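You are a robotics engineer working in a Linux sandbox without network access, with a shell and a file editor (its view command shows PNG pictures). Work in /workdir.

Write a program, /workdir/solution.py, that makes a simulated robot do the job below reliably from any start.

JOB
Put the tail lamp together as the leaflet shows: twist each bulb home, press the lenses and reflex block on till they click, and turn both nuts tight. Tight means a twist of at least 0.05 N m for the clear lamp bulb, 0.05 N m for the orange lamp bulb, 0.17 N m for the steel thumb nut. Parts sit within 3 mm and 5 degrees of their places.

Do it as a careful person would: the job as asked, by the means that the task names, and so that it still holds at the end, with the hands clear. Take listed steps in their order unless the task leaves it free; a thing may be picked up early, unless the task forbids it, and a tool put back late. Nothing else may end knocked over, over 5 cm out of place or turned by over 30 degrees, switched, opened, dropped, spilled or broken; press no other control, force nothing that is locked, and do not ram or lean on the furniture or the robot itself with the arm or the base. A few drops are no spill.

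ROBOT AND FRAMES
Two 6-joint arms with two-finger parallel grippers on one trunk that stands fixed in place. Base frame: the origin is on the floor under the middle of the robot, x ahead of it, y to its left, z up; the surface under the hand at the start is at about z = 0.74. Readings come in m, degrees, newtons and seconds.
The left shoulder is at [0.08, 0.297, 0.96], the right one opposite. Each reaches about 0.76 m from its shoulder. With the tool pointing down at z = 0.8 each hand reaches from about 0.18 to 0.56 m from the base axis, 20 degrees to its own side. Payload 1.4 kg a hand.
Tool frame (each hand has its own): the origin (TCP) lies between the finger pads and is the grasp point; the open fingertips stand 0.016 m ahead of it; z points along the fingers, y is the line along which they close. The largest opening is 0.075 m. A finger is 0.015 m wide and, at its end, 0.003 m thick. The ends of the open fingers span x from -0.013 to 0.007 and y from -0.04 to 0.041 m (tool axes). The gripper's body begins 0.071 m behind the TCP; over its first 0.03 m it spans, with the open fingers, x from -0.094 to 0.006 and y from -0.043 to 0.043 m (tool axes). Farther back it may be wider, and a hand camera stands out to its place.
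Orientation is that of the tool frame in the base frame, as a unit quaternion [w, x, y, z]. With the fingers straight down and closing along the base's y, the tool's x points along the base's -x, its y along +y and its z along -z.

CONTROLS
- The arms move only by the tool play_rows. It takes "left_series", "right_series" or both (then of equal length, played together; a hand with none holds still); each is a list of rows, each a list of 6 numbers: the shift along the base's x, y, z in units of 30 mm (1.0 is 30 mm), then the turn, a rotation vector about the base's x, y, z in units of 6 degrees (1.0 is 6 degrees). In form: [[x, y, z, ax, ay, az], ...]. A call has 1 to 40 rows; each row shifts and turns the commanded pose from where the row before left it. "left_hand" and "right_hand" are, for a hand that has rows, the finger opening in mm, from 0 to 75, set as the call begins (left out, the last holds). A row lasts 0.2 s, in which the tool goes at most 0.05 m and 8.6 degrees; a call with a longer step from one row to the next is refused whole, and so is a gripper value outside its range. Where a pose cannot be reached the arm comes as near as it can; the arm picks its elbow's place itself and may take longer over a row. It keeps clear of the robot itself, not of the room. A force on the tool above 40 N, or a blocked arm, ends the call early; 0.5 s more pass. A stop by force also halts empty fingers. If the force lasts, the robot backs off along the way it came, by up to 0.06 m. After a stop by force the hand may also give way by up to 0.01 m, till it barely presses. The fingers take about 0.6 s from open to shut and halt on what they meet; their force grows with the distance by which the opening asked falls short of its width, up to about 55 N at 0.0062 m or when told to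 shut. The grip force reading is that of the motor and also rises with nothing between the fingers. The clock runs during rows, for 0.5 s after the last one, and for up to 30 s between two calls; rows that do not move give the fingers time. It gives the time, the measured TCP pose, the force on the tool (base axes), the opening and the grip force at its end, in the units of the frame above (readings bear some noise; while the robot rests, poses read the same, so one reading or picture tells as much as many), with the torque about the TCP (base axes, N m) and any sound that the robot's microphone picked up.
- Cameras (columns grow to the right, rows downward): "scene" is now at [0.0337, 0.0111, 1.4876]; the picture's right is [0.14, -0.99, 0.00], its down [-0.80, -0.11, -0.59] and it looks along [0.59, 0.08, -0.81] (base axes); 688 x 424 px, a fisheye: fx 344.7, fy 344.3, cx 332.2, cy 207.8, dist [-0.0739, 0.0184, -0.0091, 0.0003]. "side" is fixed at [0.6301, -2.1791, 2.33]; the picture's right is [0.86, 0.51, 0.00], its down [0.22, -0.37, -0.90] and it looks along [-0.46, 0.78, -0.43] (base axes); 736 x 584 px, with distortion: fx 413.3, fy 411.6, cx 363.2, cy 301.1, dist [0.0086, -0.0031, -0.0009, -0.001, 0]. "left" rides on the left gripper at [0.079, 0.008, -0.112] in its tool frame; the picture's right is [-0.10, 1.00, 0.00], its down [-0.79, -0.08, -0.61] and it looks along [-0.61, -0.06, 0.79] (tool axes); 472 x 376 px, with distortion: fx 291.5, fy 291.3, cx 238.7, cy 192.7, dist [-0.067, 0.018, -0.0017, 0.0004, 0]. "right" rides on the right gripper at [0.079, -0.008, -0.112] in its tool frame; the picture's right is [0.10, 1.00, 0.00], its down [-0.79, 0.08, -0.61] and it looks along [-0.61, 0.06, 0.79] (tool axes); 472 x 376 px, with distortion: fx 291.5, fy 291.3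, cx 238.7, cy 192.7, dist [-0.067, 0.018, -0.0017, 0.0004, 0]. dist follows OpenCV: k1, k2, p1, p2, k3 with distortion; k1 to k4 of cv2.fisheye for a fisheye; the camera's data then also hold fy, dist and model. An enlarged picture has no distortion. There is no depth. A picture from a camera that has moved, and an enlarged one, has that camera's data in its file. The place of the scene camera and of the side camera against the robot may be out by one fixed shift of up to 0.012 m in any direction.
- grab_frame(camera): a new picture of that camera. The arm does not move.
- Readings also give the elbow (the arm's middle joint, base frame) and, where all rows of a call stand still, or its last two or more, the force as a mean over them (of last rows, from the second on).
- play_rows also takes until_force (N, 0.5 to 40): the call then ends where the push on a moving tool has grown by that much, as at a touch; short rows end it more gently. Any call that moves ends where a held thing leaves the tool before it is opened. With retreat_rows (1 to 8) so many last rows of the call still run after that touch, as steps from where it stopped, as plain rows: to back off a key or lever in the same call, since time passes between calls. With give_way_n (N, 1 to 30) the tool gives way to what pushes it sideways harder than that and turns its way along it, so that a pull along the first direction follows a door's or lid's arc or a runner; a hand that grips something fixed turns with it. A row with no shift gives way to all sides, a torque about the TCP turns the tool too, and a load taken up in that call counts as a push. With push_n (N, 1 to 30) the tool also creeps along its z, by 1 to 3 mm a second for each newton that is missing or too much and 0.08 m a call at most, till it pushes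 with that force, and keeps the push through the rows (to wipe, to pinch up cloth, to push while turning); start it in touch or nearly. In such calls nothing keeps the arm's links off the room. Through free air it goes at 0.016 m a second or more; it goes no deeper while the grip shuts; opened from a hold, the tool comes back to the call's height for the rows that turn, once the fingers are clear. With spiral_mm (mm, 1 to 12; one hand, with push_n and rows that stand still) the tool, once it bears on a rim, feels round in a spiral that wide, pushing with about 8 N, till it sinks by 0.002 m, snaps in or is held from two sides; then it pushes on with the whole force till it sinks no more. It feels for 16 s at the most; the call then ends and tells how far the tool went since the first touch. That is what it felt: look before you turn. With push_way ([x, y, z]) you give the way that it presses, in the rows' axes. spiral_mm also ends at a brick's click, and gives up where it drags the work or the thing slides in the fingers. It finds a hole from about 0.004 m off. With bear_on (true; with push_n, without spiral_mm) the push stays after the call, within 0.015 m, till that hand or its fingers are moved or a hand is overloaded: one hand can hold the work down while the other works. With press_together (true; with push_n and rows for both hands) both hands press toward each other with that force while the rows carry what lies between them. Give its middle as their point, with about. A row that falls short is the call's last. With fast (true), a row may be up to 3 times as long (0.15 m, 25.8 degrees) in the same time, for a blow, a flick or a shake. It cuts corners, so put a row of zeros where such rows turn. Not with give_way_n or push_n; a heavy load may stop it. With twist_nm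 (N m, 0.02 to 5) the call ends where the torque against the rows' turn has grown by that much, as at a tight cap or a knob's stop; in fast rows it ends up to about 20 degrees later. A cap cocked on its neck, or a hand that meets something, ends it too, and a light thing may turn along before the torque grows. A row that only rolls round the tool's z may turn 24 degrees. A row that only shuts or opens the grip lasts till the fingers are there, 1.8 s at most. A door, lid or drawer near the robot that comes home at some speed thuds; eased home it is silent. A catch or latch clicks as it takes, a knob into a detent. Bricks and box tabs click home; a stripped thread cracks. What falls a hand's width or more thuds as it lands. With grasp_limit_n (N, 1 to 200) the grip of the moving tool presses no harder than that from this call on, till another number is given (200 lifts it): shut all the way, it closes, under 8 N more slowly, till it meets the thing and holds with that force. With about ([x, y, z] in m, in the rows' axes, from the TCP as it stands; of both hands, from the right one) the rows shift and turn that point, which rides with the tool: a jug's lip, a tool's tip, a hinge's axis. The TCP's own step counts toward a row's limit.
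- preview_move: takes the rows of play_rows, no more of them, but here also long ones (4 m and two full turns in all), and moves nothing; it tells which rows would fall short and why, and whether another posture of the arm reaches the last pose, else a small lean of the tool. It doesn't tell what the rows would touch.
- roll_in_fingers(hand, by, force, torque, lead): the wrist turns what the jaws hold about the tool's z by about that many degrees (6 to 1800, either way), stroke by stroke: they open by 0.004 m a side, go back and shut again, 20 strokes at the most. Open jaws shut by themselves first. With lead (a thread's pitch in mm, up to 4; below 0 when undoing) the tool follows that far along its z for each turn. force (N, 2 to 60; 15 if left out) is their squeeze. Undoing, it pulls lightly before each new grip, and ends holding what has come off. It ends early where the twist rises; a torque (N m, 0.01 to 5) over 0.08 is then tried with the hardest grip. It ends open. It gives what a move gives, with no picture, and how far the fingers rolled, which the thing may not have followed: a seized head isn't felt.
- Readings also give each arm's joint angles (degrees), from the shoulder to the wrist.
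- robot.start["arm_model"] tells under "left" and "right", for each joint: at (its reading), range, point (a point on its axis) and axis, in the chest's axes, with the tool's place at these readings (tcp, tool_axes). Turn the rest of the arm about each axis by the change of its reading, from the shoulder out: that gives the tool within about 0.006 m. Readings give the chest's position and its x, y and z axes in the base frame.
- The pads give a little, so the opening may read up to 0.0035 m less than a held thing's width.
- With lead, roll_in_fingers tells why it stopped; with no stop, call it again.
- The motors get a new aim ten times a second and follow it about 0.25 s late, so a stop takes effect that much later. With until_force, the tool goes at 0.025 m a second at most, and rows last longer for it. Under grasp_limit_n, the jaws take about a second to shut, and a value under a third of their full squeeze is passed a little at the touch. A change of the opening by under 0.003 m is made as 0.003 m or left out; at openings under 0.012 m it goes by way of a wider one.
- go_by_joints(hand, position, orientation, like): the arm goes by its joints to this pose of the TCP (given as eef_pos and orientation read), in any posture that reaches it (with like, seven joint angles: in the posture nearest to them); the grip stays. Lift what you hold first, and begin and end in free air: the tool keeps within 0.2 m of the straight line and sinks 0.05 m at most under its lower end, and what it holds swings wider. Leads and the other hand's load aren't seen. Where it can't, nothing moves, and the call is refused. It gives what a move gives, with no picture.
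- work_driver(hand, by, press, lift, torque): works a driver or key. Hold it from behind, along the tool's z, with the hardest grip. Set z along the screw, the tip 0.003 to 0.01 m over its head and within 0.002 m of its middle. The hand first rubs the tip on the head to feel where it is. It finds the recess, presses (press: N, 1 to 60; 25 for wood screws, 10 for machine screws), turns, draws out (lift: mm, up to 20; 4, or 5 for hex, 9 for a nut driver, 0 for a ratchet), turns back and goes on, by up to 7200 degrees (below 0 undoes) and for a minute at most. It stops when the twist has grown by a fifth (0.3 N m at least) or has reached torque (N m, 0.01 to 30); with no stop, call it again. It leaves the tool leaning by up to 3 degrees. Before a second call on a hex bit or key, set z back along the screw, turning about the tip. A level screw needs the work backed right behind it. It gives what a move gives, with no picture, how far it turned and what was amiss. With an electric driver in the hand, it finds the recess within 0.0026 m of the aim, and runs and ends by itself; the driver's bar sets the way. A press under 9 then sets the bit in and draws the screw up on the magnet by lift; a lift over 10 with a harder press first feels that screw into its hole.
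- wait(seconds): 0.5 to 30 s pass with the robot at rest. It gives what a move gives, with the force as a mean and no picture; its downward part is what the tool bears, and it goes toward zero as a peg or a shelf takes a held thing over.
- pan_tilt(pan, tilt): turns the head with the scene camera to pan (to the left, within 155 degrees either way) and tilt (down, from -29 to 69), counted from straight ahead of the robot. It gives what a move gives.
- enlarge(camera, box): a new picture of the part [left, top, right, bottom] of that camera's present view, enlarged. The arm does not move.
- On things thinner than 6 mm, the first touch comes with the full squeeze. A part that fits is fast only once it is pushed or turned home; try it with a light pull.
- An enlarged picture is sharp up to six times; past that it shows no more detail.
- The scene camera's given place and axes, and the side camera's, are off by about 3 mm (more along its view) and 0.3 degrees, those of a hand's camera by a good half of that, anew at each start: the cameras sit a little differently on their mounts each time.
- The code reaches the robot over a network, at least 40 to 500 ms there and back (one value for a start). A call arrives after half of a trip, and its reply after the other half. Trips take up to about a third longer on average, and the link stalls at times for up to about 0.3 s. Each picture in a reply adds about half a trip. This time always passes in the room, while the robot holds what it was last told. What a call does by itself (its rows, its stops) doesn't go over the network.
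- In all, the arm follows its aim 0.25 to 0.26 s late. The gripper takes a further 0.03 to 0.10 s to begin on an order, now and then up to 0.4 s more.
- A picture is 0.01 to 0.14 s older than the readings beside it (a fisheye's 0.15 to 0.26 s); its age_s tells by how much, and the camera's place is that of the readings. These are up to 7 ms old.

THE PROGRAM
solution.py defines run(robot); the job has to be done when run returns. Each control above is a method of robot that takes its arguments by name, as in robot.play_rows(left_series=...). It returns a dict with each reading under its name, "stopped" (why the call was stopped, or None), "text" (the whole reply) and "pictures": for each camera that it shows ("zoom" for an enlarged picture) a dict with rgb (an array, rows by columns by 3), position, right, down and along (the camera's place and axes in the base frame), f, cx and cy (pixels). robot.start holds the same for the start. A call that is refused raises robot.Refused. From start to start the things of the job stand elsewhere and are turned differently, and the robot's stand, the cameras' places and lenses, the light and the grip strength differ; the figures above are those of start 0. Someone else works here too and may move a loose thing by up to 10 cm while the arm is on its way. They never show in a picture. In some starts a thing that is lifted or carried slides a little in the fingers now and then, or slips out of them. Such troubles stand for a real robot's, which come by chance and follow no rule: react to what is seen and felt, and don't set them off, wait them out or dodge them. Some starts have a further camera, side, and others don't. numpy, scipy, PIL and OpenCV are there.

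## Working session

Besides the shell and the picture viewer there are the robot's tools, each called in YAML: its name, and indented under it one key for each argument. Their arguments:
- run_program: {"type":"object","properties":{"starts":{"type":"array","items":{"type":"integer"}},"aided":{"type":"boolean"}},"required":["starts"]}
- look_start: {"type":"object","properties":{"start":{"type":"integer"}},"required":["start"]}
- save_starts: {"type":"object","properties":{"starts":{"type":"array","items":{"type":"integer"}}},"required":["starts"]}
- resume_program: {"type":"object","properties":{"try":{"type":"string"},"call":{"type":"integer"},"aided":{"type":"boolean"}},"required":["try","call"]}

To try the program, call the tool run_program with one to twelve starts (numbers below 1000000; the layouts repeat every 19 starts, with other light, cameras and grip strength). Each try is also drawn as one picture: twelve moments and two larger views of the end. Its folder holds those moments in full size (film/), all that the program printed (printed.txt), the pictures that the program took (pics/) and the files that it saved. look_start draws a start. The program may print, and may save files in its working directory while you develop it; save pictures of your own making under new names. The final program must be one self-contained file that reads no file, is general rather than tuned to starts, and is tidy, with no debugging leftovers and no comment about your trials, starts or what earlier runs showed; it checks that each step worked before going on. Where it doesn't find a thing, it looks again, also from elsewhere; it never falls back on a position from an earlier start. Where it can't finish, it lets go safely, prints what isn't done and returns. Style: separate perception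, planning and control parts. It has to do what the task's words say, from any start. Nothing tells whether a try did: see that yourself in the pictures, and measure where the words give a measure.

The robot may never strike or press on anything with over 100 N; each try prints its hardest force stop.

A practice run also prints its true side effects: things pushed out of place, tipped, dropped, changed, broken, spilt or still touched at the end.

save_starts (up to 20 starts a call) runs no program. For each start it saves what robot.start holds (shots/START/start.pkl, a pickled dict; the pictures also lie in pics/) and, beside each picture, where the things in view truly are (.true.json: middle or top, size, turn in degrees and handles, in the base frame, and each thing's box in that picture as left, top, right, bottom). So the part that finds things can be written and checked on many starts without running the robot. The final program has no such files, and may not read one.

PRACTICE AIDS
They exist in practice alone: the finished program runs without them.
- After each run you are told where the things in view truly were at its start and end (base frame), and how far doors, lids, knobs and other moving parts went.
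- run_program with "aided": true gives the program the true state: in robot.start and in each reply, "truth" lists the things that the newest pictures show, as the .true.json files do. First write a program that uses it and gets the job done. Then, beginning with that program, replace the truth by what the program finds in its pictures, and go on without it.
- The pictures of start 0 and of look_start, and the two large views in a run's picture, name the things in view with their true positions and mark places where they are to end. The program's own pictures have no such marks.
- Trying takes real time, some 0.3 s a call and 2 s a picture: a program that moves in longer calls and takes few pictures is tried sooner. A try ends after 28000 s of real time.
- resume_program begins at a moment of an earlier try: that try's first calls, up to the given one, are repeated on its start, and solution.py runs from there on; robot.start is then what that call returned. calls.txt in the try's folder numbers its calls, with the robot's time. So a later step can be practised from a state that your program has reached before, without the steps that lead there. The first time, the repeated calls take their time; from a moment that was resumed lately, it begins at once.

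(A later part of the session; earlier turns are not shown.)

```bash
cd /workdir && cat src/g_plan.py
```

```text
# =============================================================================
# Planning: grasps, the way of a part to its seat, and the arm's paths
# =============================================================================

WIDEST = 0.075
GAPS = ((15 * MM, 0.0), (8 * MM, 0.8))      # how much wider than a part the fingers open, and the cost of that
SNUG_GAPS = ((5 * MM, 1.6), (3.2 * MM, 3.2))  # enough for letting go
HOP_COST, BLIND_COST, STRADDLE_COST = 3.0, 5.0, 12.0
DROOP = 0.08        # how far a carried part may hang below its path, in parts of its radius
# Where to leave a toppled nut on its way: a hand can turn it by 80 degrees, and it falls the rest.
RIGHTING_LIES = [(tilt, range(0, 360, 30)) for tilt in (10, 90, 100)]
PLATE_SHIFTS = ((20 * MM, 0), (37 * MM, 0), (110 * MM, 22), (220 * MM, 26))      # to put it nearer, and the cost


@dataclass(eq=False)
class Grasp:
    """A way to hold a part: the tool's poses in the part's frame, all alike by the part's symmetry."""
    tools: np.ndarray
    width: float
    cost: float = 0.0
    seats: bool = True      # whether the part can be seated while so held


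def leaning(point, bearing, lean, pad=(0, 0, 0)):
    """The tool, leant from the vertical towards a bearing, with a spot of its pads at a point."""
    return pose(point, turn(EZ * bearing) @ turn(-EY * lean) @ DOWN) @ pose(np.negative(pad))


def fingertips_at(point, bearing, lean):
    """The tool with its lowest corner as high as a point and the end of its pads right above that."""
    lowest = max(9 * np.cos(lean) + x * np.sin(lean) for x in (-3, 7.5)) * MM
    return leaning(np.add(point, EZ * lowest), bearing, lean, PAD)


@functools.cache
def grasps_of(kind):
    def around(tool, cants=(0,)):
        return np.vstack([spins(kind) @ turned(tool, np.cross(tool[:3, 1], EZ) * cant * DEG) for cant in cants])

    leans = np.arange(-20, 51, 5) * DEG
    if kind == "bulb":
        lying, glass = inverse(resting(SHAPES[kind], turn(EY * BULB_TILT * DEG))), EZ * GLASS_MIDDLE * MM
        across = [Grasp(around(leaning(glass, 0, lean, PAD)), 25 * MM, seats=abs(lean) < 1)
                  for lean in np.r_[-130:-50:10, -50:51:5, 60:131:10] * DEG]
        askew = [Grasp(around(pose(glass, lying[:3, :3]) @ leaning(0, bearing * DEG, lean, PAD)), 25 * MM, 3.0, False)
                 for bearing in (-20, 20, -160, 160) for lean in leans[::2]]
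        endwise = [Grasp(around(lying @ fingertips_at(EZ * (TABLE + 3 * MM), bearing * DEG, lean)), 48 * MM, 1.5, False)
                   for bearing in (-90, 90) for lean in leans[::2]]
        return across + askew + endwise
    if kind == "reflector":
        return [Grasp(around(leaning(EZ * 18 * MM, 0, lean, PAD)), 49.5 * MM) for lean in np.arange(-35, 51, 5) * DEG]
    if kind == "nut":
        lying = inverse(resting(SHAPES[kind], turn(EY * np.pi / 2)))
        righting = [Grasp(around(leaning(EZ * height * MM, 0, lean * DEG, PAD + EZ * 4 * MM)), 21 * MM, cost, False)
                    for height, cost, some in ((10.5, 3.0, range(-135, 136, 10)), (6.0, 4.0, (-135, 145)))
                    for lean in some]
        endwise = [Grasp(around(lying @ fingertips_at(EZ * (TABLE + 2 * MM), bearing * DEG, lean)), 16 * MM, 3.0, False)
                   for bearing in (-90, 90) for lean in leans[1::2]]
        return [Grasp(around(fingertips_at(EZ * 3 * MM, 0, lean)), 21 * MM) for lean in leans] + righting + endwise
    if kind == "lens":
        return [Grasp(around(fingertips_at(np.array([-back, 0, height]) * MM, 0, lean)), 57.6 * MM, cost, not back)
                for back, height, cost in ((0, 27, 0.0), (0, 36, 0.5), (0, 45, 1.2), (0, 51.5, 4.5),
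                                           (18, 44, 1.7), (24, 48, 3.5))
                for lean in np.r_[-20:66:5, 68] * DEG]
    if kind == "block":
        return [Grasp(around(fingertips_at(EZ * 11 * MM, bearing * DEG, lean), (0, -4, 4)), width * MM)
                for bearing, width in ((0, 57.6), (90, 23.6)) for lean in leans]
    if kind == "plate":
        return [Grasp(around(fingertips_at(np.array([BAYS[2], 0, 21]) * MM, bearing * DEG, lean)), 20.2 * MM)
                for bearing in range(0, 360, 15) for lean in leans]
    return [Grasp(around(fingertips_at(np.array([x, -side * back, 2]) * MM, side * 90 * DEG, lean)),
                  width * MM, back / 25, seats=x > 150)
            for x, width in ((161.3, 42.9), (-162.3, 40.9)) for side in (-1, 1) for back in (0, 18) for lean in leans]


def reach_cost(arm, tools, least_room=1 * DEG):
    """How awkward each pose is for an arm that comes down to it from above; infinite out of reach."""
    raised = tools.copy()
    raised[..., 2, 3] += 0.07
    joints, room = arm.solve(tools)
    room = np.minimum(room, arm.solve(raised)[1])
    slant = np.arccos(np.clip(-tools[..., 2, 2], -1, 1))
    cost = (3 * np.exp(-np.maximum(room, least_room) / (4 * DEG)) + (slant / (45 * DEG)) ** 2
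            + 0.3 * (joints[..., 5] / (90 * DEG)) ** 2)
    return np.where(room > least_room, cost, np.inf)


def lies_free(bench, terrain, thing, places, level=-1):
    """For each of some poses, whether a part so placed is on the table and keeps a level of margin to all else."""
    places, edges = np.reshape(places, (-1, 4, 4)), ConvexHull(bench.table).equations
    skin = np.vstack(skin_of(thing.shape, 14))
    points = (skin @ places[:, :3, :3].transpose(0, 2, 1) + places[:, None, :3, 3]) * [1, 1, 0] + EZ * (TABLE + MM / 2)
    free = ((terrain.headroom(points, level) > 0) & (points[..., 0] > CHEST_FRONT)).all(1)
    free[free] = (points[free][..., :2] @ edges[:, :2].T + edges[:, 2] < -0.03).all((1, 2))
    return free


def free_places(bench, thing):
    """Poses on bare table in which a part could be put down on its way."""
    terrain, places = Terrain(bench, [thing]), []
    spots = list(itertools.product(np.arange(0.24, 0.68, 0.04), np.arange(-0.7, 0.7, 0.04), [0]))
    for tilt, headings in RIGHTING_LIES if thing.kind == "nut" and thing.frame[2, 2] < 0.9 else LIES[thing.kind][:1]:
        for rotation in turns_of(tilt, sorted({angle // 15 * 15 for angle in headings})):
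            frames = np.tile(resting(thing.shape, rotation), (len(spots), 1, 1))
            frames[:, :3, 3] += spots
            places += list(frames[lies_free(bench, terrain, thing, frames)])
    return places


@dataclass
class Hop:
    """One pick and one placement: into a seat, or (with no seat) onto the table."""
    cost: float
    thing: Thing
    arm: "Arm"
    grasp: Grasp
    take: np.ndarray        # the tool in the part's frame as it is picked up
    opening: float
    seat: Seat
    place: np.ndarray
    leave: np.ndarray       # the tool in the frame of the place


class Router:
    """Finds the cheapest chain of hops that brings a part into one of some seats, or to one of some places.

    A stop is a place of the part, a hold is an arm with a grasp. Room for the hand is looked
    at only for the stops that a cheapest chain would use."""

    def __init__(self, bench, arms, thing, shunned, seats=(), places=(), ignored=()):
        self.thing, self.terrain = thing, Terrain(bench, [thing, *ignored])
        self.holds = [(arm, grasp) for arm in arms for grasp in grasps_of(thing.kind)]
        stops = [(seat, bench.place_of(seat)) for seat in seats]
        stops += [(None, place) for place in itertools.compress(places, lies_free(bench, self.terrain, thing, places))]
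        self.goals = list(range(1, len(stops) + 1))
        stops += [(seat, bench.place_of(seat)) for seat in bench.free_holes() if thing.kind == "bulb"]
        stops += [(None, place) for place in free_places(bench, thing)]
        self.seats = [None] + [seat for seat, _ in stops]
        self.places = np.array([thing.frame] + [place for _, place in stops])
        self.costs = np.stack([self._reach(arm, grasp) for arm, grasp in self.holds], axis=1)
        self.costs[np.outer(list(map(bool, self.seats)), [not grasp.seats for _, grasp in self.holds])] = np.inf
        self.shunned, self.details = shunned, {}

    def _reach(self, arm, grasp):
        rows = np.einsum("pi,tij->ptj", self.places[:, 2, :3], grasp.tools[:, :3, :3])
        stops, ways = np.nonzero((np.abs(rows[..., 1]) < 0.2) & (rows[..., 2] < -0.35))
        costs = np.full(rows.shape[:2], np.inf)
        tools = self.places[stops] @ grasp.tools[ways]
        costs[stops, ways] = np.where(clears_table(tools, grasp.width, arm.mirror), reach_cost(arm, tools), np.inf)
        return costs.min(1) + grasp.cost

    def _examine(self, stop):
        """Replaces the hopeful costs at a stop by the true ones."""
        self.details[stop] = {}
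        for index in np.flatnonzero(np.isfinite(self.costs[stop])):
            arm, grasp = self.holds[index]
            tools = self.places[stop] @ grasp.tools
            reach = (reach_cost(arm, tools) + grasp.cost + 8 * np.abs(tools[:, 2, 1])
                     + self.terrain.blindness(tools) * (BLIND_COST if self.seats[stop] else 1.0))
            for tool in self.shunned:
                reach += 2 * (np.abs(tools - tool).max((1, 2)) < 0.25)
            ways = np.flatnonzero(np.isfinite(reach) & (np.abs(tools[:, 2, 1]) < 0.2))
            options = [(np.inf, 0, 0)]
            seated = stop in self.goals and bool(self.seats[stop])
            if seated:
                tools[:, 2, 3] += 2 * MM
                reach[ways] += STRADDLE_COST * self.terrain.straddling(tools[ways], grasp.width, arm.mirror)
            for gap, price in SNUG_GAPS if seated else GAPS:
                opening = min(grasp.width + gap, WIDEST)
                costs = reach[ways] + price + self.terrain.crowding(tools[ways], opening, arm.mirror)
                options += zip(costs, ways, itertools.repeat(opening))
            self.costs[stop, index], *self.details[stop][index] = min(options)

    def _cheapest_chain(self):
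        """Cost, stops and first hold of the cheapest chain by the costs known so far."""
        remaining = np.full(len(self.places), np.inf)
        remaining[self.goals] = 0
        for _ in range(4):
            leaving = self.costs + remaining[:, None]
            taking = self.costs + leaving.min(0) + HOP_COST
            remaining = np.minimum(remaining, taking.min(1))
        stops = [0]
        while stops[-1] not in self.goals and np.isfinite(remaining[0]):
            stops.append(leaving[:, taking[stops[-1]].argmin()].argmin())
        return remaining[0], stops, taking[0].argmin()

    def first_hop(self, limit=np.inf):
        """The first hop of the cheapest chain, or None if none costs less than the limit."""
        while True:
            cost, self.chain, index = self._cheapest_chain()
            if cost >= limit:
                return None
            fresh = [stop for stop in self.chain if stop not in self.details]
            if not fresh:
                break
            for stop in fresh:
                self._examine(stop)
        stop, (arm, grasp) = self.chain[1], self.holds[index]
        (take, opening), (leave, _) = self.details[0][index], self.details[stop][index]
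        return Hop(cost, self.thing, arm, grasp, grasp.tools[take], opening,
                   self.seats[stop], self.places[stop], grasp.tools[leave])


class Planner:
    """Decides which thing to move next, and how."""

    def __init__(self, bench, arms):
        self.bench, self.arms = bench, arms
        self.shunned = []       # poses of the tool in which something went amiss

    def route(self, thing, limit=np.inf, **goals):
        return Router(self.bench, self.arms, thing, self.shunned, **goals).first_hop(limit)

    def next_move(self, seats):
        """A hop or a drag that leads towards filling one of these seats, or None."""
        wanted = {thing: [seat for seat in seats if (seat.kind, seat.colour) == (thing.kind, thing.colour)]
                  for thing in self.bench.parts}
        parts, move = [thing for thing in wanted if wanted[thing]], None
        for thing in parts:
            move = self.route(thing, move.cost if move else np.inf, seats=wanted[thing]) or move
        for thing in parts:
            move = move or self._make_room(thing, seats=wanted[thing]) or plan_drag(self.bench, self.arms, thing)
        return move

    def _make_room(self, thing, **goals):
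        """A hop that takes another loose part out of a thing's way."""
        others = [other for other in self.bench.parts if other is not thing and other.kind != "rim"]
        hop = self.route(thing, ignored=others, **goals)
        if hop is None:
            return None
        hand = hand_skin(hop.opening, hop.arm.mirror)[0]
        needed = np.vstack([carry(thing.frame @ hop.take, hand), carry(hop.place @ hop.leave, hand),
                            carry(hop.place, np.vstack(skin_of(thing.shape, 14)))])

        def gap(other):
            return np.linalg.norm(needed - other.middle, axis=1).min() - other.shape.radius

        for other in sorted((other for other in others if gap(other) < 10 * MM), key=gap):
            places = [place for place in free_places(self.bench, other) if gap(other.at(place)) > 45 * MM]
            if clearing := self.route(other, places=places):
                return clearing
        return None

    def _late_holds(self):
        """For each seat of the later steps: the tool's poses on the plate that clear the earlier parts, with costs."""
        model, holds = Bench(), []
        model.things = [self.bench.plate]
        for seat in model.seats:
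            if seat.kind not in ("reflector", "bulb"):
                terrain, place = Terrain(model), model.place_of(seat, seat.levels.release + 2 * MM)
                grasps = [grasp for grasp in grasps_of(seat.kind) if grasp.seats]
                tools = np.vstack([inverse(model.plate.frame) @ place @ grasp.tools for grasp in grasps])
                costs = np.hstack([grasp.cost + terrain.crowding(place @ grasp.tools, grasp.width + 4 * MM, 1)
                                   for grasp in grasps])
                holds.append((tools[np.isfinite(costs)], costs[np.isfinite(costs)]))
            model.things.append(Thing(seat.kind, SHAPES[seat.kind], model.place_of(seat, seat.levels.home)))
        return holds

    def _awkwardness(self, plates):
        """For each pose of the plate, how hard the arms find it to reach the seats of the later steps."""
        return sum(np.min([reach_cost(arm, plates[:, None] @ tools) + costs for arm in self.arms], (0, 2), initial=40)
                   for tools, costs in self._late_holds)

    def _plate_places(self):
        """The best poses for the plate close to where it was found."""
        bench, plate = self.bench, self.bench.plate
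        steps = list(itertools.product(PLATE_SHIFTS, range(0, 360, 15), (0, -4, 4, -10, 10, -16, 16)))
        moved = [shifted(turned(plate.frame, EZ * angle * DEG), turn(EZ * way * DEG) @ EX * length)
                 for (length, _), way, angle in steps]
        places = np.array([plate.frame, *moved])
        small = [thing for thing in bench.things if thing.kind not in ("rack", "rim")]
        free = np.r_[True, lies_free(bench, Terrain(bench, small), PLATE_ROOM, places[1:], 3)]
        costs = self._awkwardness(places[free]) + np.array([0] + [step[0][1] for step in steps])[free]
        return places[free][costs < costs.min() + 1]

    def prepare(self):
        """A hop that leads towards having the bare plate a little nearer, if its seats are out of easy reach."""
        plate = self.bench.plate
        if self.bench.fitted:
            return None
        now, *better = self._awkwardness(np.array([plate.frame, *self._plate_places]))
        if now < min(better) + 8 and lies_free(self.bench, Terrain(self.bench, [plate]), plate, plate.frame, 0)[0]:
            return None
        return self.route(plate, places=self._plate_places) or self._make_room(plate, places=self._plate_places)


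@dataclass
class Drag:
    """A pull with one tip of the open fingers, hooked over a part that is too far away to be gripped."""
    cost: float
    thing: Thing
    arm: "Arm"
    take: np.ndarray        # the tool in the part's frame
    spot: np.ndarray
    pull: np.ndarray


def plan_drag(bench, arms, thing):
    """The best way to draw a part nearer. The hand is canted for it, as it reaches farthest so."""
    terrain, drags = Terrain(bench, [thing]), []
    postures = np.array(list(itertools.product((0, -8, 8), range(54, 73, 2), (-90, -70, -50, -40, 40, 50, 70, 90))))
    rolls = abs(thing.frame[2, 2]) < 0.5     # and would so get out from under the finger in a long pull
    spots = FINGERTIP - np.outer(np.sign(postures[:, 2]), EY) * (WIDEST / 2 + 2.5 * MM)
    for arm, body in itertools.product(arms, thing.shape.solids[-2 if thing.kind == "rim" else -1:]):
        middle = np.r_[carry(thing.frame, body.middle)[:2], thing.corners[:, 2].max()]
        way = (middle - arm.kinematics.root) * [1, 1, 0]
        if np.linalg.norm(way) < 0.6 or middle[1] * arm.mirror < -0.1:
            continue
        point = middle + unit(way) * (body.extent(unit(way) @ thing.frame[:3, :3]) + 3 * MM)
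        tools = np.array([leaning(point, np.arctan2(way[1], way[0]) + aside, lean)
                          @ pose(rotation=turn(EZ * roll)) @ pose(-spot)
                          for (aside, lean, roll), spot in zip(postures * DEG, spots)])
        slope = -tools[:, 2, 2] - FINGER_TAPER * np.abs(tools[:, 2, 1])
        for angle in (0, -25, 25):
            costs = reach_cost(arm, tools) - 60 * slope
            crowding = terrain.crowding(tools, WIDEST, arm.mirror)
            for length in np.array([8] if rolls else [15, 30, 45, 60]) * MM:
                pull = -turn(EZ * angle * DEG) @ unit(way) * length
                if not lies_free(bench, terrain, thing, shifted(thing.frame, pull), 1)[0]:
                    break
                crowding = np.maximum(crowding, terrain.crowding(pose(pull) @ tools, WIDEST, arm.mirror))
                best = (costs + crowding).argmin()
                drags.append(Drag(costs[best] + crowding[best] + 150 * pull @ unit(way), thing, arm,
                                  inverse(thing.frame) @ tools[best], spots[best], pull))
    return min((drag for drag in drags if np.isfinite(drag.cost)), key=lambda drag: drag.cost, default=None)


def plan_leave(bench, arm, places):
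    """How best to leave the held part at one of some places: the part's pose there and the opening, or None."""
    terrain, options = Terrain(bench, [arm.held]), []
    frames = (np.reshape(places, (-1, 1, 4, 4)) @ spins(arm.held.kind)).reshape(-1, 4, 4)
    tools = frames @ inverse(arm.grip)
    reach = (reach_cost(arm, tools, -2.5 * DEG) + 8 * np.abs(tools[:, 2, 1]) + BLIND_COST * terrain.blindness(tools)
             + 5 * np.linalg.norm(tools[:, :3, 3] - arm.tool[:3, 3], axis=1))
    best = np.argsort(reach)[:min(np.isfinite(reach).sum(), 150)]
    if not len(best):
        return None
    tools[:, 2, 3] += 2 * MM
    reach[best] += STRADDLE_COST * terrain.straddling(tools[best], arm.opening, arm.mirror)
    for gap, price in GAPS + SNUG_GAPS:
        opening = min(arm.opening + gap, WIDEST)
        there, above = (terrain.crowding(pose(EZ * lift) @ tools[best], opening, arm.mirror) for lift in (0, 6 * MM))
        costs = reach[best] + price + np.minimum(there, above + 20 + gap / MM)
        options.append((costs.min(), frames[best[costs.argmin()]], opening))
    cost, frame, opening = min(options, key=lambda option: option[0])
    return (frame, opening) if np.isfinite(cost) else None


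def plan_path(bench, arm, goal, opening):
    """Poses that lead the hand up, over everything and down to a goal, no higher and no more bowed than need be."""
    terrain, start = Terrain(bench, [arm.held]), arm.tool
    skin, clearance = laden_skin(arm, opening), 6 * MM + (DROOP * arm.held.shape.radius if arm.held else 0)
    for bow, height in itertools.product((0, 0.05, 0.1), min(start[2, 3], goal[2, 3]) + np.arange(0, 0.2, 0.012)):
        first, last = (arm.nearest_joints(shifted(end, EZ * max(height - end[2, 3], 0))) for end in (start, goal))
        rows = int(np.linalg.norm((last - first) / (np.array([4, 4, 6, 8, 8, 8]) * DEG))) + 1
        tools = np.array([arm.forward(joints) for joints in np.linspace(first, last, 4 * rows + 1)])
        tools[:, 0, 3] -= bow * np.sqrt(1 - np.linspace(-1, 1, len(tools)) ** 2)
        points = skin @ tools[:, :3, :3].transpose(0, 2, 1) + tools[:, None, :3, 3]
        free = (terrain.headroom(points, -1).min() > clearance and points[..., 2].min() > TABLE + 20 * MM
                and not depth_in_chest(points - CHEST_MARGIN).any())
        if free and (not bow or arm.solve(tools)[1].min() > 0):
            return [*straight(start, tools[0], 15 * MM), *tools[::4], *straight(tools[-1], goal, 12 * MM)]
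    return None


@dataclass
class Stroke:
    """A clockwise turn of the hand about an upright axis, from one bearing to a lower one."""
    cost: float
    arm: "Arm"
    opening: float
    lean: float
    start: float
    end: float


def twisting_tool(thing, bearing, lean):
    if thing.kind == "bulb":
        return leaning(thing.position + EZ * GLASS_MIDDLE * MM, bearing, lean, PAD)
    return fingertips_at(thing.position + EZ * 3 * MM, bearing, lean)


def plan_stroke(bench, arms, seat, opening, wanted):
    """The best stroke for twisting the part in a seat home; it need not be longer than wanted."""
    terrain, step = Terrain(bench, [seat.thing]), 4 * DEG
    thing = seat.thing.at(bench.place_of(seat, seat.levels.home))
    bearings, strokes = np.arange(-np.pi, np.pi, step), []
    for arm, lean in itertools.product(arms, np.arange(0, 46, 5) * DEG):
        tools = np.array([twisting_tool(thing, bearing, lean) for bearing in bearings])
        reach = reach_cost(arm, tools)
        tools[:, 2, 3] += 3 * MM
        costs = reach + terrain.crowding(tools, opening, arm.mirror)
        for index in np.flatnonzero(np.isfinite(costs)):        # a detour would drag the lamp along
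            costs[index] += arm.detour(shifted(tools[index], -EX * 10 * MM), opening) / MM
        for count in range(6, int(wanted / step) + 2):
            worst = ndimage.maximum_filter1d(costs, count, mode="constant", cval=np.inf, origin=-(count // 2))
            first = worst.argmin()
            cost = worst[first] + 3 * wanted / ((count - 1) * step) + abs(lean - 14 * DEG)
            strokes.append(Stroke(cost, arm, opening, lean, bearings[first] + (count - 1) * step, bearings[first]))
    return min((stroke for stroke in strokes if np.isfinite(stroke.cost)), key=lambda s: s.cost, default=None)


def plan_press(bench, arms, thing, point):
    """The arm and pose for pressing down on a point of a part with shut fingers."""
    terrain, options = Terrain(bench, [thing]), []
    tools = np.array([leaning(point, bearing * DEG, lean * DEG, FINGERTIP)
                      for bearing in range(-120, 121, 10) for lean in range(5, 46, 5)])
    for arm in arms:
        lever = np.linalg.norm((tools[:, :3, :3] @ [0.044, 0, 0.25])[:, :2], axis=1)
        costs = reach_cost(arm, tools) + terrain.crowding(tools, 0.0, arm.mirror) + 20 * lever
        options.append((costs.min(), arm, tools[costs.argmin()]))
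    cost, arm, tool = min(options, key=lambda option: option[0])
    return (arm, tool) if np.isfinite(cost) else None
```

```bash
cd /workdir && cat src/j_skills.py
```

```text
# =============================================================================
# Control: what one hand does, guided by its camera
# =============================================================================

GRIP_FORCE = {"reflector": 45, "bulb": 45, "lens": 45, "block": 45, "nut": 200, "rim": 200, "plate": 200}
TIGHT_LAG = {"bulb": 1.7 * DEG, "nut": 2.8 * DEG}       # the wrist gives by a degree for 0.125 N m
TIGHT_TORQUE = 0.2
THREAD_LEAD = 1 * MM / (360 * DEG)
DRAG_FORCE = 4.0
MOUTH_TRIES = 1.7 * MM * np.array([0 * EX, 0 * EX, -EX, EX, EY, -EY])
STIR_FORCE = {"reflector": 2.0, "bulb": 1.2, "lens": 2.0, "block": 2.0, "nut": 1.4, "rim": 2.0}
# Poses from which a hand overlooks its side of the table: bearing, reach, height, lean, and turn aside.
LOOKOUTS = ((20, 0.26, 0.98, 0, 0), (20, 0.40, 0.95, 15, 0), (15, 0.52, 0.93, 30, 0), (8, 0.48, 0.93, 25, -65),
            (-20, 0.52, 0.93, 30, 0), (-35, 0.40, 0.95, 15, 0), (-35, 0.27, 0.98, 0, 0))


class Hand:
    """An arm with its camera. Each skill checks its outcome and raises a Mishap if that is amiss."""

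    def __init__(self, link, bench, side):
        self.link, self.bench = link, bench
        self.arm = Arm(link, side)
        self.eye = HandEye(link, bench, self.arm)
        self.parked = False

    def travel(self, goal, opening=None):
        path = plan_path(self.bench, self.arm, goal, max(opening or 0, self.arm.opening))
        if path is None:
            raise Mishap(f"the {self.arm.side} hand has no free way")
        self.parked = False
        self.arm.follow(path, opening=opening)
        self.arm.check_unhindered()

    def approach(self, goal, opening=None, focus=None):
        self.travel(goal, opening)
        if focus and len(LIES[focus.kind]) > 1:
            self.eye.check_lie(focus)
        self.eye.check_surroundings(focus)

    def outstretched(self, bearing, reach, height, lean=0.0, aside=0.0):
        """A pose of the tool at some bearing and reach from the arm's root."""
        place = self.arm.kinematics.root * [1, 1, 0] + turn(EZ * bearing) @ [reach, 0, height]
        return leaning(place, bearing + aside, lean)

    def park(self):
        """Takes the arm out of the way of the other one and of the scene camera."""
        if not self.parked:
            self.travel(self.outstretched(88 * DEG * self.arm.mirror, 0.26, 0.98))
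            self.parked = True

    def calibrate(self):
        """Learns where the camera and the tool truly are, from a few looks at the plate."""
        plate, mounted = self.bench.plate, False
        way = plate.position - self.arm.kinematics.root
        for reach, height, lean, aside in ((0.42, 0.93, 15, 0), (0.47, 0.89, 25, 25), (0.44, 0.88, 15, -25)):
            self.travel(self.outstretched(np.arctan2(way[1], way[0]), reach, height, lean * DEG, aside * DEG), WIDEST)
            mounted = mounted or self.eye.learn_mount()
            self.eye.locate(plate)

    def scout(self, kind):
        """Looks over the table from one place after another, as long as a thing of some kind is missing."""
        outward = self.arm.mirror * DEG
        for bearing, reach, height, lean, aside in LOOKOUTS:
            if kind in dict(self.bench.missing()):
                self.travel(self.outstretched(bearing * outward, reach, height, lean * DEG, aside * outward), WIDEST)
                self.eye.look_for_missing()

    def close_in(self, focus, local, heights, tolerance, spot=PAD):
        """Comes down by these heights over a pose in the focus' frame till a spot of the tool is right above it."""
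        arm = self.arm
        for height in heights:
            goal, tool = shifted(focus.frame @ local, EZ * height), arm.tool
            miss = carry(goal, spot) - carry(tool, spot)
            aligned = np.linalg.norm(difference(goal, tool)[1]) < 0.8 * DEG
            if aligned and np.linalg.norm(miss[:2]) < tolerance and abs(miss[2]) < 1.5 * MM + height / 20:
                return
            if arm.solve(goal)[1] < -5 * DEG:
                raise Mishap(f"the {focus.kind} is out of the {arm.side} hand's reach")
            arm.creep(shifted(tool, miss) if aligned else goal)
            arm.check_unhindered()
            self.eye.locate(focus)

    def pick(self, hop):
        arm, thing = self.arm, hop.thing
        focus = self.bench.plate if thing in self.bench.fitted else thing
        take = inverse(focus.frame) @ thing.frame @ hop.take
        self.approach(shifted(focus.frame @ take, EZ * 50 * MM), hop.opening, focus)
        self.close_in(focus, take, np.array([28, 26, 24]) * MM, 2 * MM)
        focus.doubt = 0.2 * MM      # from farther down, its heading shows less well
        self.close_in(focus, take, np.array([1, 0, 0]) * MM, 1.2 * MM)
        if np.linalg.norm(difference(focus.frame @ take, arm.tool)[0]) > 8 * MM:
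            raise Mishap(f"the fingers do not get to the {thing.kind}")
        arm.set_fingers(0, GRIP_FORCE[thing.kind])
        if abs(arm.opening + 1 * MM - hop.grasp.width) > 3 * MM:
            arm.set_fingers(hop.opening)
            raise Mishap(f"the fingers missed the {thing.kind}")
        grip = inverse(arm.tool) @ thing.frame
        arm.held, arm.grip = thing, shifted(grip, -EY * carry(grip @ hop.take, PAD)[1])
        self.bench.unseat(thing)
        thing.scouted = False
        arm.rise(25 * MM)
        self.eye.inspect()

    def let_go(self, opening, frame):
        """Leaves the held part, which is then taken to lie at a frame."""
        arm, thing = self.arm, self.arm.held
        thing.frame, thing.doubt, arm.held = frame, 3 * MM, None
        arm.follow([arm.tool], pause=0)     # takes the strain out of the joints
        arm.set_fingers(opening)
        arm.rise(40 * MM)

    def put_down(self, places):
        arm = self.arm
        frame, opening = self._plan_leave(places)
        goal = frame @ inverse(arm.grip)
        self.approach(shifted(goal, EZ * 60 * MM))
        self.bench.hazards.append(frame[:3, 3])     # in case that the way down is blocked
        arm.follow(straight(arm.tool, shifted(goal, EZ * 15 * MM), 9 * MM))
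        arm.creep(shifted(goal, -EZ * 1.5 * MM))
        self.bench.hazards.pop()
        self.let_go(opening, settled(arm.held.at(frame)))

    def _plan_leave(self, places):
        plan = plan_leave(self.bench, self.arm, places)
        if plan is None:
            raise Mishap(f"the {self.arm.held.kind} cannot be brought to its place with this grip")
        return plan

    def insert(self, seat):
        """Brings the held part down into a seat and leaves it there."""
        arm, thing, base, levels = self.arm, self.arm.held, self.bench.first(seat.base), seat.levels
        frame, opening = self._plan_leave([self.bench.place_of(seat)])
        local = shifted(inverse(base.frame) @ frame, -EZ * levels.release)
        self.travel(shifted(base.frame @ local @ inverse(arm.grip), EZ * levels.entry))
        self.eye.locate(base)
        self.eye.inspect()
        self.close_in(base, local @ inverse(arm.grip), [levels.entry - 3 * MM], 3 * MM, arm.grip[:3, 3])
        for mouth in levels.mouths:
            self._pass_mouth(base, shifted(local, EZ * mouth))
        self._lower(base, shifted(local, EZ * levels.release))
        self.let_go(opening, shifted(base.frame @ local, EZ * levels.rest))

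    def _miss(self, base, local):
        """How far the held part's foot is from a pose in the base's frame."""
        return (self.arm.tool @ self.arm.grip - base.frame @ local)[:3, 3]

    def _pass_mouth(self, base, local):
        """Lines the held part up just above a mouth and works it in; failing that, a little to each side."""
        arm = self.arm

        def inside():
            self.eye.locate(base)
            self.eye.inspect()
            miss = self._miss(base, local)
            return miss[2] < -2.6 * MM and np.linalg.norm(miss[:2]) < 4.5 * MM

        for aside in MOUTH_TRIES:
            aim = shifted(local, turn(EZ * (heading(arm.tool) - heading(base.frame))) @ aside)
            self.close_in(base, aim @ inverse(arm.grip), np.array([5, 3.5, 2.5, 2]) * MM, 1 * MM, arm.grip[:3, 3])
            arm.creep(shifted(arm.tool, -self._miss(base, aim) - EZ * 5.5 * MM), 3 * MM)
            if inside():
                return
            self._stir(base, aim, 3.5 * MM)
            if inside():
                return
            arm.rise(10 * MM)
            self.eye.locate(base)
        raise Mishap(f"the {arm.held.kind} does not go into its seat")

    def _lower(self, base, local):
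        """Takes the held part on down to a pose in the base's frame, and works it loose where it sticks."""
        arm = self.arm
        for push, enough in np.array([(2, 1.8), (6, 1.8), (7, 1.8), (12, 4), (20, 4)]) * MM:
            if (height := self._miss(base, local)[2]) < enough:
                break
            if push > 6 * MM:
                self._stir(base, shifted(local, EZ * height), min(height - 1 * MM, 3.5 * MM))
            goal = shifted(base.frame @ local, np.r_[self._miss(base, local)[:2] / 2, -push])
            arm.follow(straight(arm.tool, goal @ inverse(arm.grip), 4 * MM))
            self.eye.locate(base)
        *aside, height = self._miss(base, local)
        if height > 4 * MM or np.linalg.norm(aside) > 6 * MM:
            raise Mishap(f"the {arm.held.kind} does not go down into its seat")

    def _stir(self, base, local, depth):
        """Bears lightly on a mouth, twisting and feeling round in growing circles, till the part sinks or slides."""
        arm, foot = self.arm, base.frame @ local
        angles, twist = np.arange(10) * np.pi / 4, min(2 * MM / arm.held.shape.radius, 2.5 * DEG)
        for aside in np.geomspace(0.45, STIR_FORCE[arm.held.kind], 6):
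            tools = np.array([turned(foot, EZ * twist * np.sin(0.55 * angle)) for angle in angles]) @ inverse(arm.grip)
            forces = aside * np.column_stack([np.cos(angles), np.sin(angles), 0 * angles]) - (1.7 + aside) * EZ
            arm.push(tools, arm.grip[:3, 3], forces, pause=0)
            miss = self._miss(base, local)
            if miss[2] < -depth or np.linalg.norm(miss[:2]) > 4 * MM:
                break
            angles += 10 * np.pi / 4
        else:
            arm.push(foot @ inverse(arm.grip), arm.grip[:3, 3], np.outer([3.5, 4.5, 5], -EZ))
        arm.push(foot @ inverse(arm.grip), arm.grip[:3, 3], np.outer([2], -EZ), pause=0)

    def withdraw(self):
        """Gets clear of the work after a mishap, and puts down what is held."""
        arm = self.arm
        if not arm.held and arm.squeezing:
            arm.set_fingers(arm.opening + 6 * MM)
        if arm.tool[2, 3] < TABLE + 0.1:
            arm.rise(40 * MM)
        arm.restate()
        if arm.held:
            self.put_down(free_places(self.bench, arm.held) or [arm.held.frame])

    def check_seated(self, seat, height):
        """Makes sure that the part in a seat stands straight, and no higher than this."""
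        thing, plate = seat.thing, self.bench.plate
        local = inverse(plate.frame) @ thing.frame
        try:
            self.eye.locate(thing, spread(np.array([0.7, 0.7, 3]) * MM, np.array([2, 2, 0.5]) * DEG))
            seen = inverse(plate.frame) @ thing.frame
        finally:
            thing.frame = plate.frame @ local
        if seen[2, 3] > height + 3 * MM or angle_between(seen[:3, 2], EZ) > 8 * DEG:
            raise Mishap(f"the {seat.name} does not sit as it should")

    def drag(self, drag):
        """Bears on a part with a fingertip and draws it along the table."""
        arm, thing = self.arm, drag.thing
        self.approach(shifted(thing.frame @ drag.take, EZ * 35 * MM), WIDEST, thing)
        self.close_in(thing, drag.take, np.array([10, 6, 5]) * MM, 2 * MM, drag.spot)
        start, bearing = thing.frame @ drag.take, -DRAG_FORCE * EZ
        path = straight(start, shifted(start, drag.pull), 4 * MM)
        arm.push(start, drag.spot, np.outer([0, 0.4, 0.7, 1], bearing), pause=0)
        self.bench.forget(thing)
        arm.push(np.array(path), drag.spot, [bearing + 0.5 * DRAG_FORCE * unit(drag.pull)] * len(path))
        arm.push(arm.tool, drag.spot, np.outer([0.7, 0.3, 0], bearing), pause=0)
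        arm.rise(35 * MM)

    def press(self, tool, strengths):
        """Presses ever harder with the shut fingers at this pose; tells whether something clicked."""
        arm, plate = self.arm, self.bench.plate
        local = inverse(plate.frame) @ tool
        self.approach(shifted(tool, EZ * 25 * MM), 0.0, plate)
        self.close_in(plate, local, np.array([6, 4]) * MM, 2 * MM, FINGERTIP)
        arm.creep(shifted(plate.frame @ local, -EZ * 3 * MM), 4 * MM)
        for forces in itertools.pairwise((1, *strengths)):
            arm.push(arm.tool, FINGERTIP, np.outer(np.linspace(*forces, 5)[1:], -EZ), pause=3)
            if clicked := self.link.has_heard("snap"):
                break
        arm.push(arm.tool, FINGERTIP, np.outer([10, 5, 2, 0], -EZ))
        arm.rise(30 * MM)
        return clicked

    def twist(self, seat, stroke, most):
        """Turns a seated part clockwise, stroke by stroke; tells whether it got tight."""
        arm, thing, plate = self.arm, seat.thing, self.bench.plate

        def arc(start, end, lift=0.0):
            bearings = np.linspace(start, end, int(abs(end - start) / (7.5 * DEG)) + 2)[1:]
            return [shifted(twisting_tool(thing, bearing, stroke.lean), EZ * lift) for bearing in bearings]

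        self.approach(arc(stroke.start, stroke.start, 40 * MM)[0], stroke.opening, plate)
        self.close_in(plate, inverse(plate.frame) @ arc(stroke.start, stroke.start)[0], [22 * MM, 20 * MM], 1.5 * MM)
        tight, gripped, total = False, True, 0.0
        while gripped and not tight and total < most:
            if total:
                arm.follow(arc(stroke.end, stroke.start, 2 * MM))
                self.eye.locate(plate)
            self.close_in(plate, inverse(plate.frame) @ arc(stroke.start, stroke.start)[0], [1 * MM] * 2, 2 * MM)
            arm.creep(arc(stroke.start, stroke.start)[0])
            arm.set_fingers(0, GRIP_FORCE[thing.kind])
            if gripped := arm.opening > 15 * MM:
                room = thing.position[2] - TABLE - seat.levels.home
                tight, angle = self._stroke(arc, stroke, TIGHT_LAG[thing.kind], warily=room < 0.1 * MM)
                total += max(angle, 5 * DEG)
                thing.frame = shifted(thing.frame, -EZ * (room if tight else min(room, THREAD_LEAD * angle)))
            arm.set_fingers(stroke.opening)
        arm.rise(35 * MM)
        return tight

    def _stroke(self, arc, stroke, tight_lag, warily):
        """Turns the gripped part freely, and by small steps where it resists. Tells if it is tight, and the angle."""
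        arm, bearing, small_steps = self.arm, stroke.start, 8 * warily
        while bearing > stroke.end + 1e-6:
            if small_steps:
                goal = max(bearing - 2.5 * DEG, stroke.end)
                arm.follow(arc(bearing, goal, -1 * MM), pause=2)
                bearing, small_steps = goal, small_steps - 1
            elif arm.follow(arc(bearing, stroke.end, -1 * MM), twist_nm=0.12):
                bearing, small_steps = bearing + wrap(heading(arm.tool) + np.pi - bearing), 8
            else:
                bearing = stroke.end
            if arm.lag > tight_lag:     # late in a stroke, and with no torque, the wrist may just be at its limit
                angle = stroke.start - bearing
                return arm.reading("wrist_torque")[2] > TIGHT_TORQUE or angle < 20 * DEG, angle
        return False, stroke.start - bearing
```

```bash
cd /workdir && W=170 dev/lg 063:800100 845 1003; head -5 runs/063_start800100/log.txt | cut -c1-300
```

```text
846 locate r block x1 sup 0.82/0.98 n100 [-0.9 0.6 0.5] [0. 0. -0.] slide [0.3 -0. 0. 0.] 
846 close_in -> [0. 0.4 26.4] [-0. 0.1 -0.]
848 locate r block x5 sup 0.61/0.98 n104 [2.9 -0.5 0.] [0.1 0.4 -0.2] slide [4. 0.2 0. 0.4] 
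850 locate r block x5 sup 0.62/0.98 n102 [-0.2 0.9 -1.3] [0. 0.1 0.1] slide [-1.7 -2.1 0. -3.1] 
852 locate r block x5 sup 0.63/0.98 n104 [0. 0.6 0.2] [0. 0. 0.] slide [-0. 0.1 0. 0.] 
852 close_in -> [-0.2 0.3 -0.9] [0.1 0.4 0.1]
855 inspect block x1 sup 0.98 [-1.7 0.2 -1.2] [-0.1 0.2 0.2] op 57.2 T[344.2 -35.9 37.] tilt 0 est[328.9 -41.7 37.6] 
855 INSERT right reflex block
855 MISHAP the block cannot be brought to its place with this grip
857 PUT_DOWN right
867 take_stock calls 2 missing [] head [30.7 -3. 1475.7] real 1632 cpu 209
869 take_stock calls 2 missing [] head [30.7 -3. 1475.7] real 1635 cpu 210
869 PICK right red block [569.3 -184.5 753.] lean 35 > 35 reflex block cost 10.2 q [13.4 45.2 99.2 2.1 0.9 -0.9]
871 locate r block x2 sup 0.90/0.98 n97 [6.2 -8.3 1.2] [-0.4 -0.3 -0.2] slide [-0.5 0.2 0. -0.2] 
873 locate r block x1 sup 0.93/0.98 n99 [0.4 -1. 0.4] [0. -0.1 0.2] slide [0.4 -0.7 0. 0.1] 
873 close_in -> [-0.1 0.8 27.8] [-0. -0.2 0.1]
875 locate r block x1 sup 0.99/0.98 n104 [-0.1 0.6 0.2] [-0.1 -0. 0.] slide [-0. -0.4 0. 0.] 
877 locate r block x1 sup 0.99/0.98 n104 [-0.5 0. -0.3] [0. -0. 0.1] slide [-0. -0.1 0. -0.] 
879 locate r block x1 sup 0.99/0.98 n103 [0.1 -0. -0.5] [0.1 0. 0.] slide [-0. 0. 0. -0.] 
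879 close_in -> [-1.7 0.1 -2.3] [-0.1 -0.1 0.1]
882 inspect block x1 sup 0.96 [0.1 0.1 -0.3] [0. 0. -0.1] op 57.2 T[340.1 -37. 35.] tilt 0 est[340.8 -37.9 35.4] 
882 INSERT right reflex block
882 MISHAP the block cannot be brought to its place with this grip
884 PUT_DOWN right
894 take_stock calls 2 missing [] head [30.7 -3. 1475.7] real 1665 cpu 211
894 FORGET red block [563.6 -178.3 753.]
907 take_stock calls 2 missing [] head [30.7 -3. 1475.7] real 1683 cpu 212
907 PICK right red block [563.6 -178.3 753.] lean 35 > 35 reflex block cost 12.3 q [14.4 44.6 100.2 1.6 1. -0.9]
909 locate r block x1 sup 0.93/0.98 n95 [1.2 -1.9 0.6] [0. 0. -0.1] slide [0.3 -0.4 0. -0.2] 
911 locate r block x1 sup 0.93/0.98 n100 [0.1 -0.4 -0.] [-0. -0. 0.1] slide [-0.1 -0.2 0. -0.] 
911 close_in -> [-0.3 -0.8 26.] [-0.1 0.3 -0.]
913 locate r block x1 sup 0.97/0.98 n103 [-0. 0.7 0.4] [-0. -0.1 0.] slide [-0. -0.2 0. 0.] 
915 locate r block x1 sup 0.97/0.98 n103 [-0.4 1.1 -0.1] [0. -0. 0.1] slide [-0.1 -0.1 0. -0.] 
915 close_in -> [-0. 0.8 -0.4] [-0.2 0.1 0.1]
918 inspect block x1 sup 0.94 [0.4 0.1 -0.6] [0. 0.2 0.] op 57.2 T[333.4 -36.6 36.] tilt 0 est[332.8 -36.3 37.7] 
918 INSERT right reflex block
918 MISHAP the block cannot be brought to its place with this grip
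920 PUT_DOWN right
930 take_stock calls 2 missing [] head [30.7 -3. 1475.7] real 1713 cpu 214
932 take_stock calls 2 missing [] head [30.7 -3. 1475.7] real 1715 cpu 214
932 PICK right red block [561.3 -179.2 753.] lean 15 > 15 [280. 60.] cost 14.1 q [14.5 58.4 67.9 40.2 0.5 -0.8]
934 locate r block x1 sup 0.98/0.97 n85 [2.1 -1.5 1.2] [-0. -0.2 -0.1] slide [0. -0.1 0. -0.1] 
936 locate r block x1 sup 0.99/0.98 n94 [0. -0.5 0.4] [-0.1 0. -0.1] slide [0.1 -0. 0. -0.] 
936 close_in -> [-0.3 -0. 26.1] [0.1 0. 0.]
938 locate r block x1 sup 0.96/0.97 n104 [0.1 -0.1 0.] [0.1 0. 0.1] slide [0. -0.1 0. -0.1] 
938 close_in -> [0.1 -0.2 -0.3] [0. 0. 0.3]
941 inspect block x1 sup 0.96 [-0.2 0.2 0.] [0.1 -3.1 -0.1] op 57.2 T[332.4 -38.3 36.] tilt 0 est[333.6 -38.1 36.6] 
941 PUT_DOWN right
952 take_stock calls 2 missing [] head [30.7 -3. 1475.7] real 1746 cpu 216
952 PICK left red block [282.9 57.6 753.] lean 15 > 15 reflex block cost 10.7 q [-48.6 24.1 127.8 17. -10.1 40.5]
955 locate l block x1 sup 0.98/0.98 n85 [-0.1 0.2 1.2] [0.1 0.2 0.1] slide [-0.2 0.2 0. -0.3] 
957 locate l block x1 sup 0.98/0.98 n93 [-0.6 -0. 0.6] [-0.3 0.1 -0.1] slide [-0.2 -0.3 0. 0.1] 
959 locate l block x1 sup 0.98/0.98 n94 [-0.3 0.9 -0.2] [-0.2 0.1 0.] slide [-0. -0.1 0. 0.] 
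961 locate l block x1 sup 0.98/0.98 n95 [0.3 -0.7 0.4] [-0.2 -0.1 -0.1] slide [-0. -0.2 0. 0.1] 
961 close_in -> [-1.1 0.1 23.] [-0.4 0.1 0.]
963 locate l block x1 sup 0.99/0.98 n105 [0. 0.3 -0.2] [-0.2 -0. 0.1] slide [0.2 0.1 0. 0.] 
963 close_in -> [-0.2 -0.4 1.1] [-0.4 0.3 0.]
966 inspect block x1 sup 0.97 [0.3 -0.1 -0.8] [0.1 0.6 -0.1] op 57.2 T[-11.1 -163.3 37.] tilt 0 est[-10.7 -162.7 38.1] 
966 INSERT left reflex block
968 locate l plate x1 sup 0.96/0.98 n102 [0. -1.1 0.2] [0.1 -0.2 -0.1] slide [0.3 0.3 0. -0.1] 
969 inspect block x1 sup 0.94 [0.1 0. 0.3] [-0. -1.6 -0.] op 57.2 T[125.6 -4.4 93.] tilt 1 est[127. -3.6 91.7] 
971 locate l plate x1 sup 0.97/0.98 n103 [-0. -0.8 -0.1] [0. -0.1 -0.] slide [0. 0.1 0. -0.1] 
971 close_in -> [-0.3 0.5 74.6] [0.1 0.1 -0.]
971 _PASS_MOUTH left
973 locate l plate x1 sup 0.93/0.91 n204 [0.1 0.4 0.1] [-0.1 -0.1 0.1] slide [0.4 -0.1 0. -0.2] 
975 locate l plate x1 sup 0.92/0.89 n220 [0.2 1.4 -0.5] [-0.1 0.1 0.1] slide [0.1 -0.1 0. -0.1] 
977 locate l plate x1 sup 0.94/0.88 n240 [-0.3 -0. -0.5] [0.1 0.1 -0.] slide [0. -0. 0. 0.1] 
979 locate l plate x1 sup 0.94/0.90 n240 [0.3 0.4 0.6] [-0.1 -0.1 0.1] slide [0. 0. 0. -0.1] 
979 close_in -> [-1.4 0.3 0.6] [0.1 0.4 0.5]
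981 locate l plate x1 sup 0.94/0.91 n243 [-0.2 -0.4 0.3] [0.2 0. 0.1] slide [0.1 -0.1 0. -0.1] 
982 inspect block x1 sup 0.00 [0. 0. 0.] [0. 0. 0.] op 57.2 T[126.4 0.9 29.] tilt 1 est[127.6 0.8 27.6] 
984 locate l plate x1 sup 0.94/0.91 n244 [-0.4 0.8 -0.2] [0.1 0. 0.1] slide [0.1 -0. 0. -0.1] 
987 CHECK_SEATED left reflex block
988 locate l block x1 sup 0.97/0.00 n0 [0.4 -1. -0.5] [-0.2 -0.1 -0.2] slide [0. 0. 0. 0.] T[134. 0. 28.] tilt 15 est[127. -0. 26.1] 
988 PRESS left
990 locate l plate x1 sup 0.93/0.83 n301 [-0.1 -0.1 0.9] [0. -0.1 -0.1] slide [-0.2 -0.4 0. 0.1] 
992 locate l plate x1 sup 0.93/0.84 n327 [0. -0.5 0.2] [0.2 0.3 0.1] slide [0.5 0.2 0. -0.1] 
994 locate l plate x1 sup 0.92/0.83 n319 [-0.6 -0.2 -0.6] [-0. 0.2 0.] slide [0.1 -0. 0. -0.] 
994 close_in -> [-1.7 0.4 5.] [0.3 0.3 0.]
996 press [-0. -0. -15.] [-6.5 1.1 -4.9] [-0.6, -0.5, 15.1]
997 press [-0. -0. -22.] [-2.4 0. -2.9] [-0.1, 0.1, 21.7]
998 press [-0. -0. -28.] [-2.4 -0.6 -5.1] [0.0, -0.7, 26.3]
999 press [-0. -0. -34.] [-2. -0.1 -3.9] [-1.1, -0.2, 33.6]
1000 push [-0. -0. -0.] [7.7 1.1 14.8] [-0.7, 0.0, 2.9]
1001 MISHAP the reflex block does not click
  13    17   look_anew calls 11 missing [] head [  30.7   -3.  1475.7] real 37 cpu 5
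  13    17   CALIBRATE right
  15    30    mount [  79.3   -8.9 -112.2] 0.94
  16    30    locate r plate x1 sup 0.91/0.87 n419 [  0.5 -17.7  -0.9] [-1.8  3.7 -0.1] slide [ 0.4 -0.1  0.   0. ]  
  18    32    locate r plate x1 sup 0.92/0.90 n639 [-0.3  0.7 -0.1] [0.2 0.2 0.1] slide [-0.1  0.2  0.  -0. ]  
```

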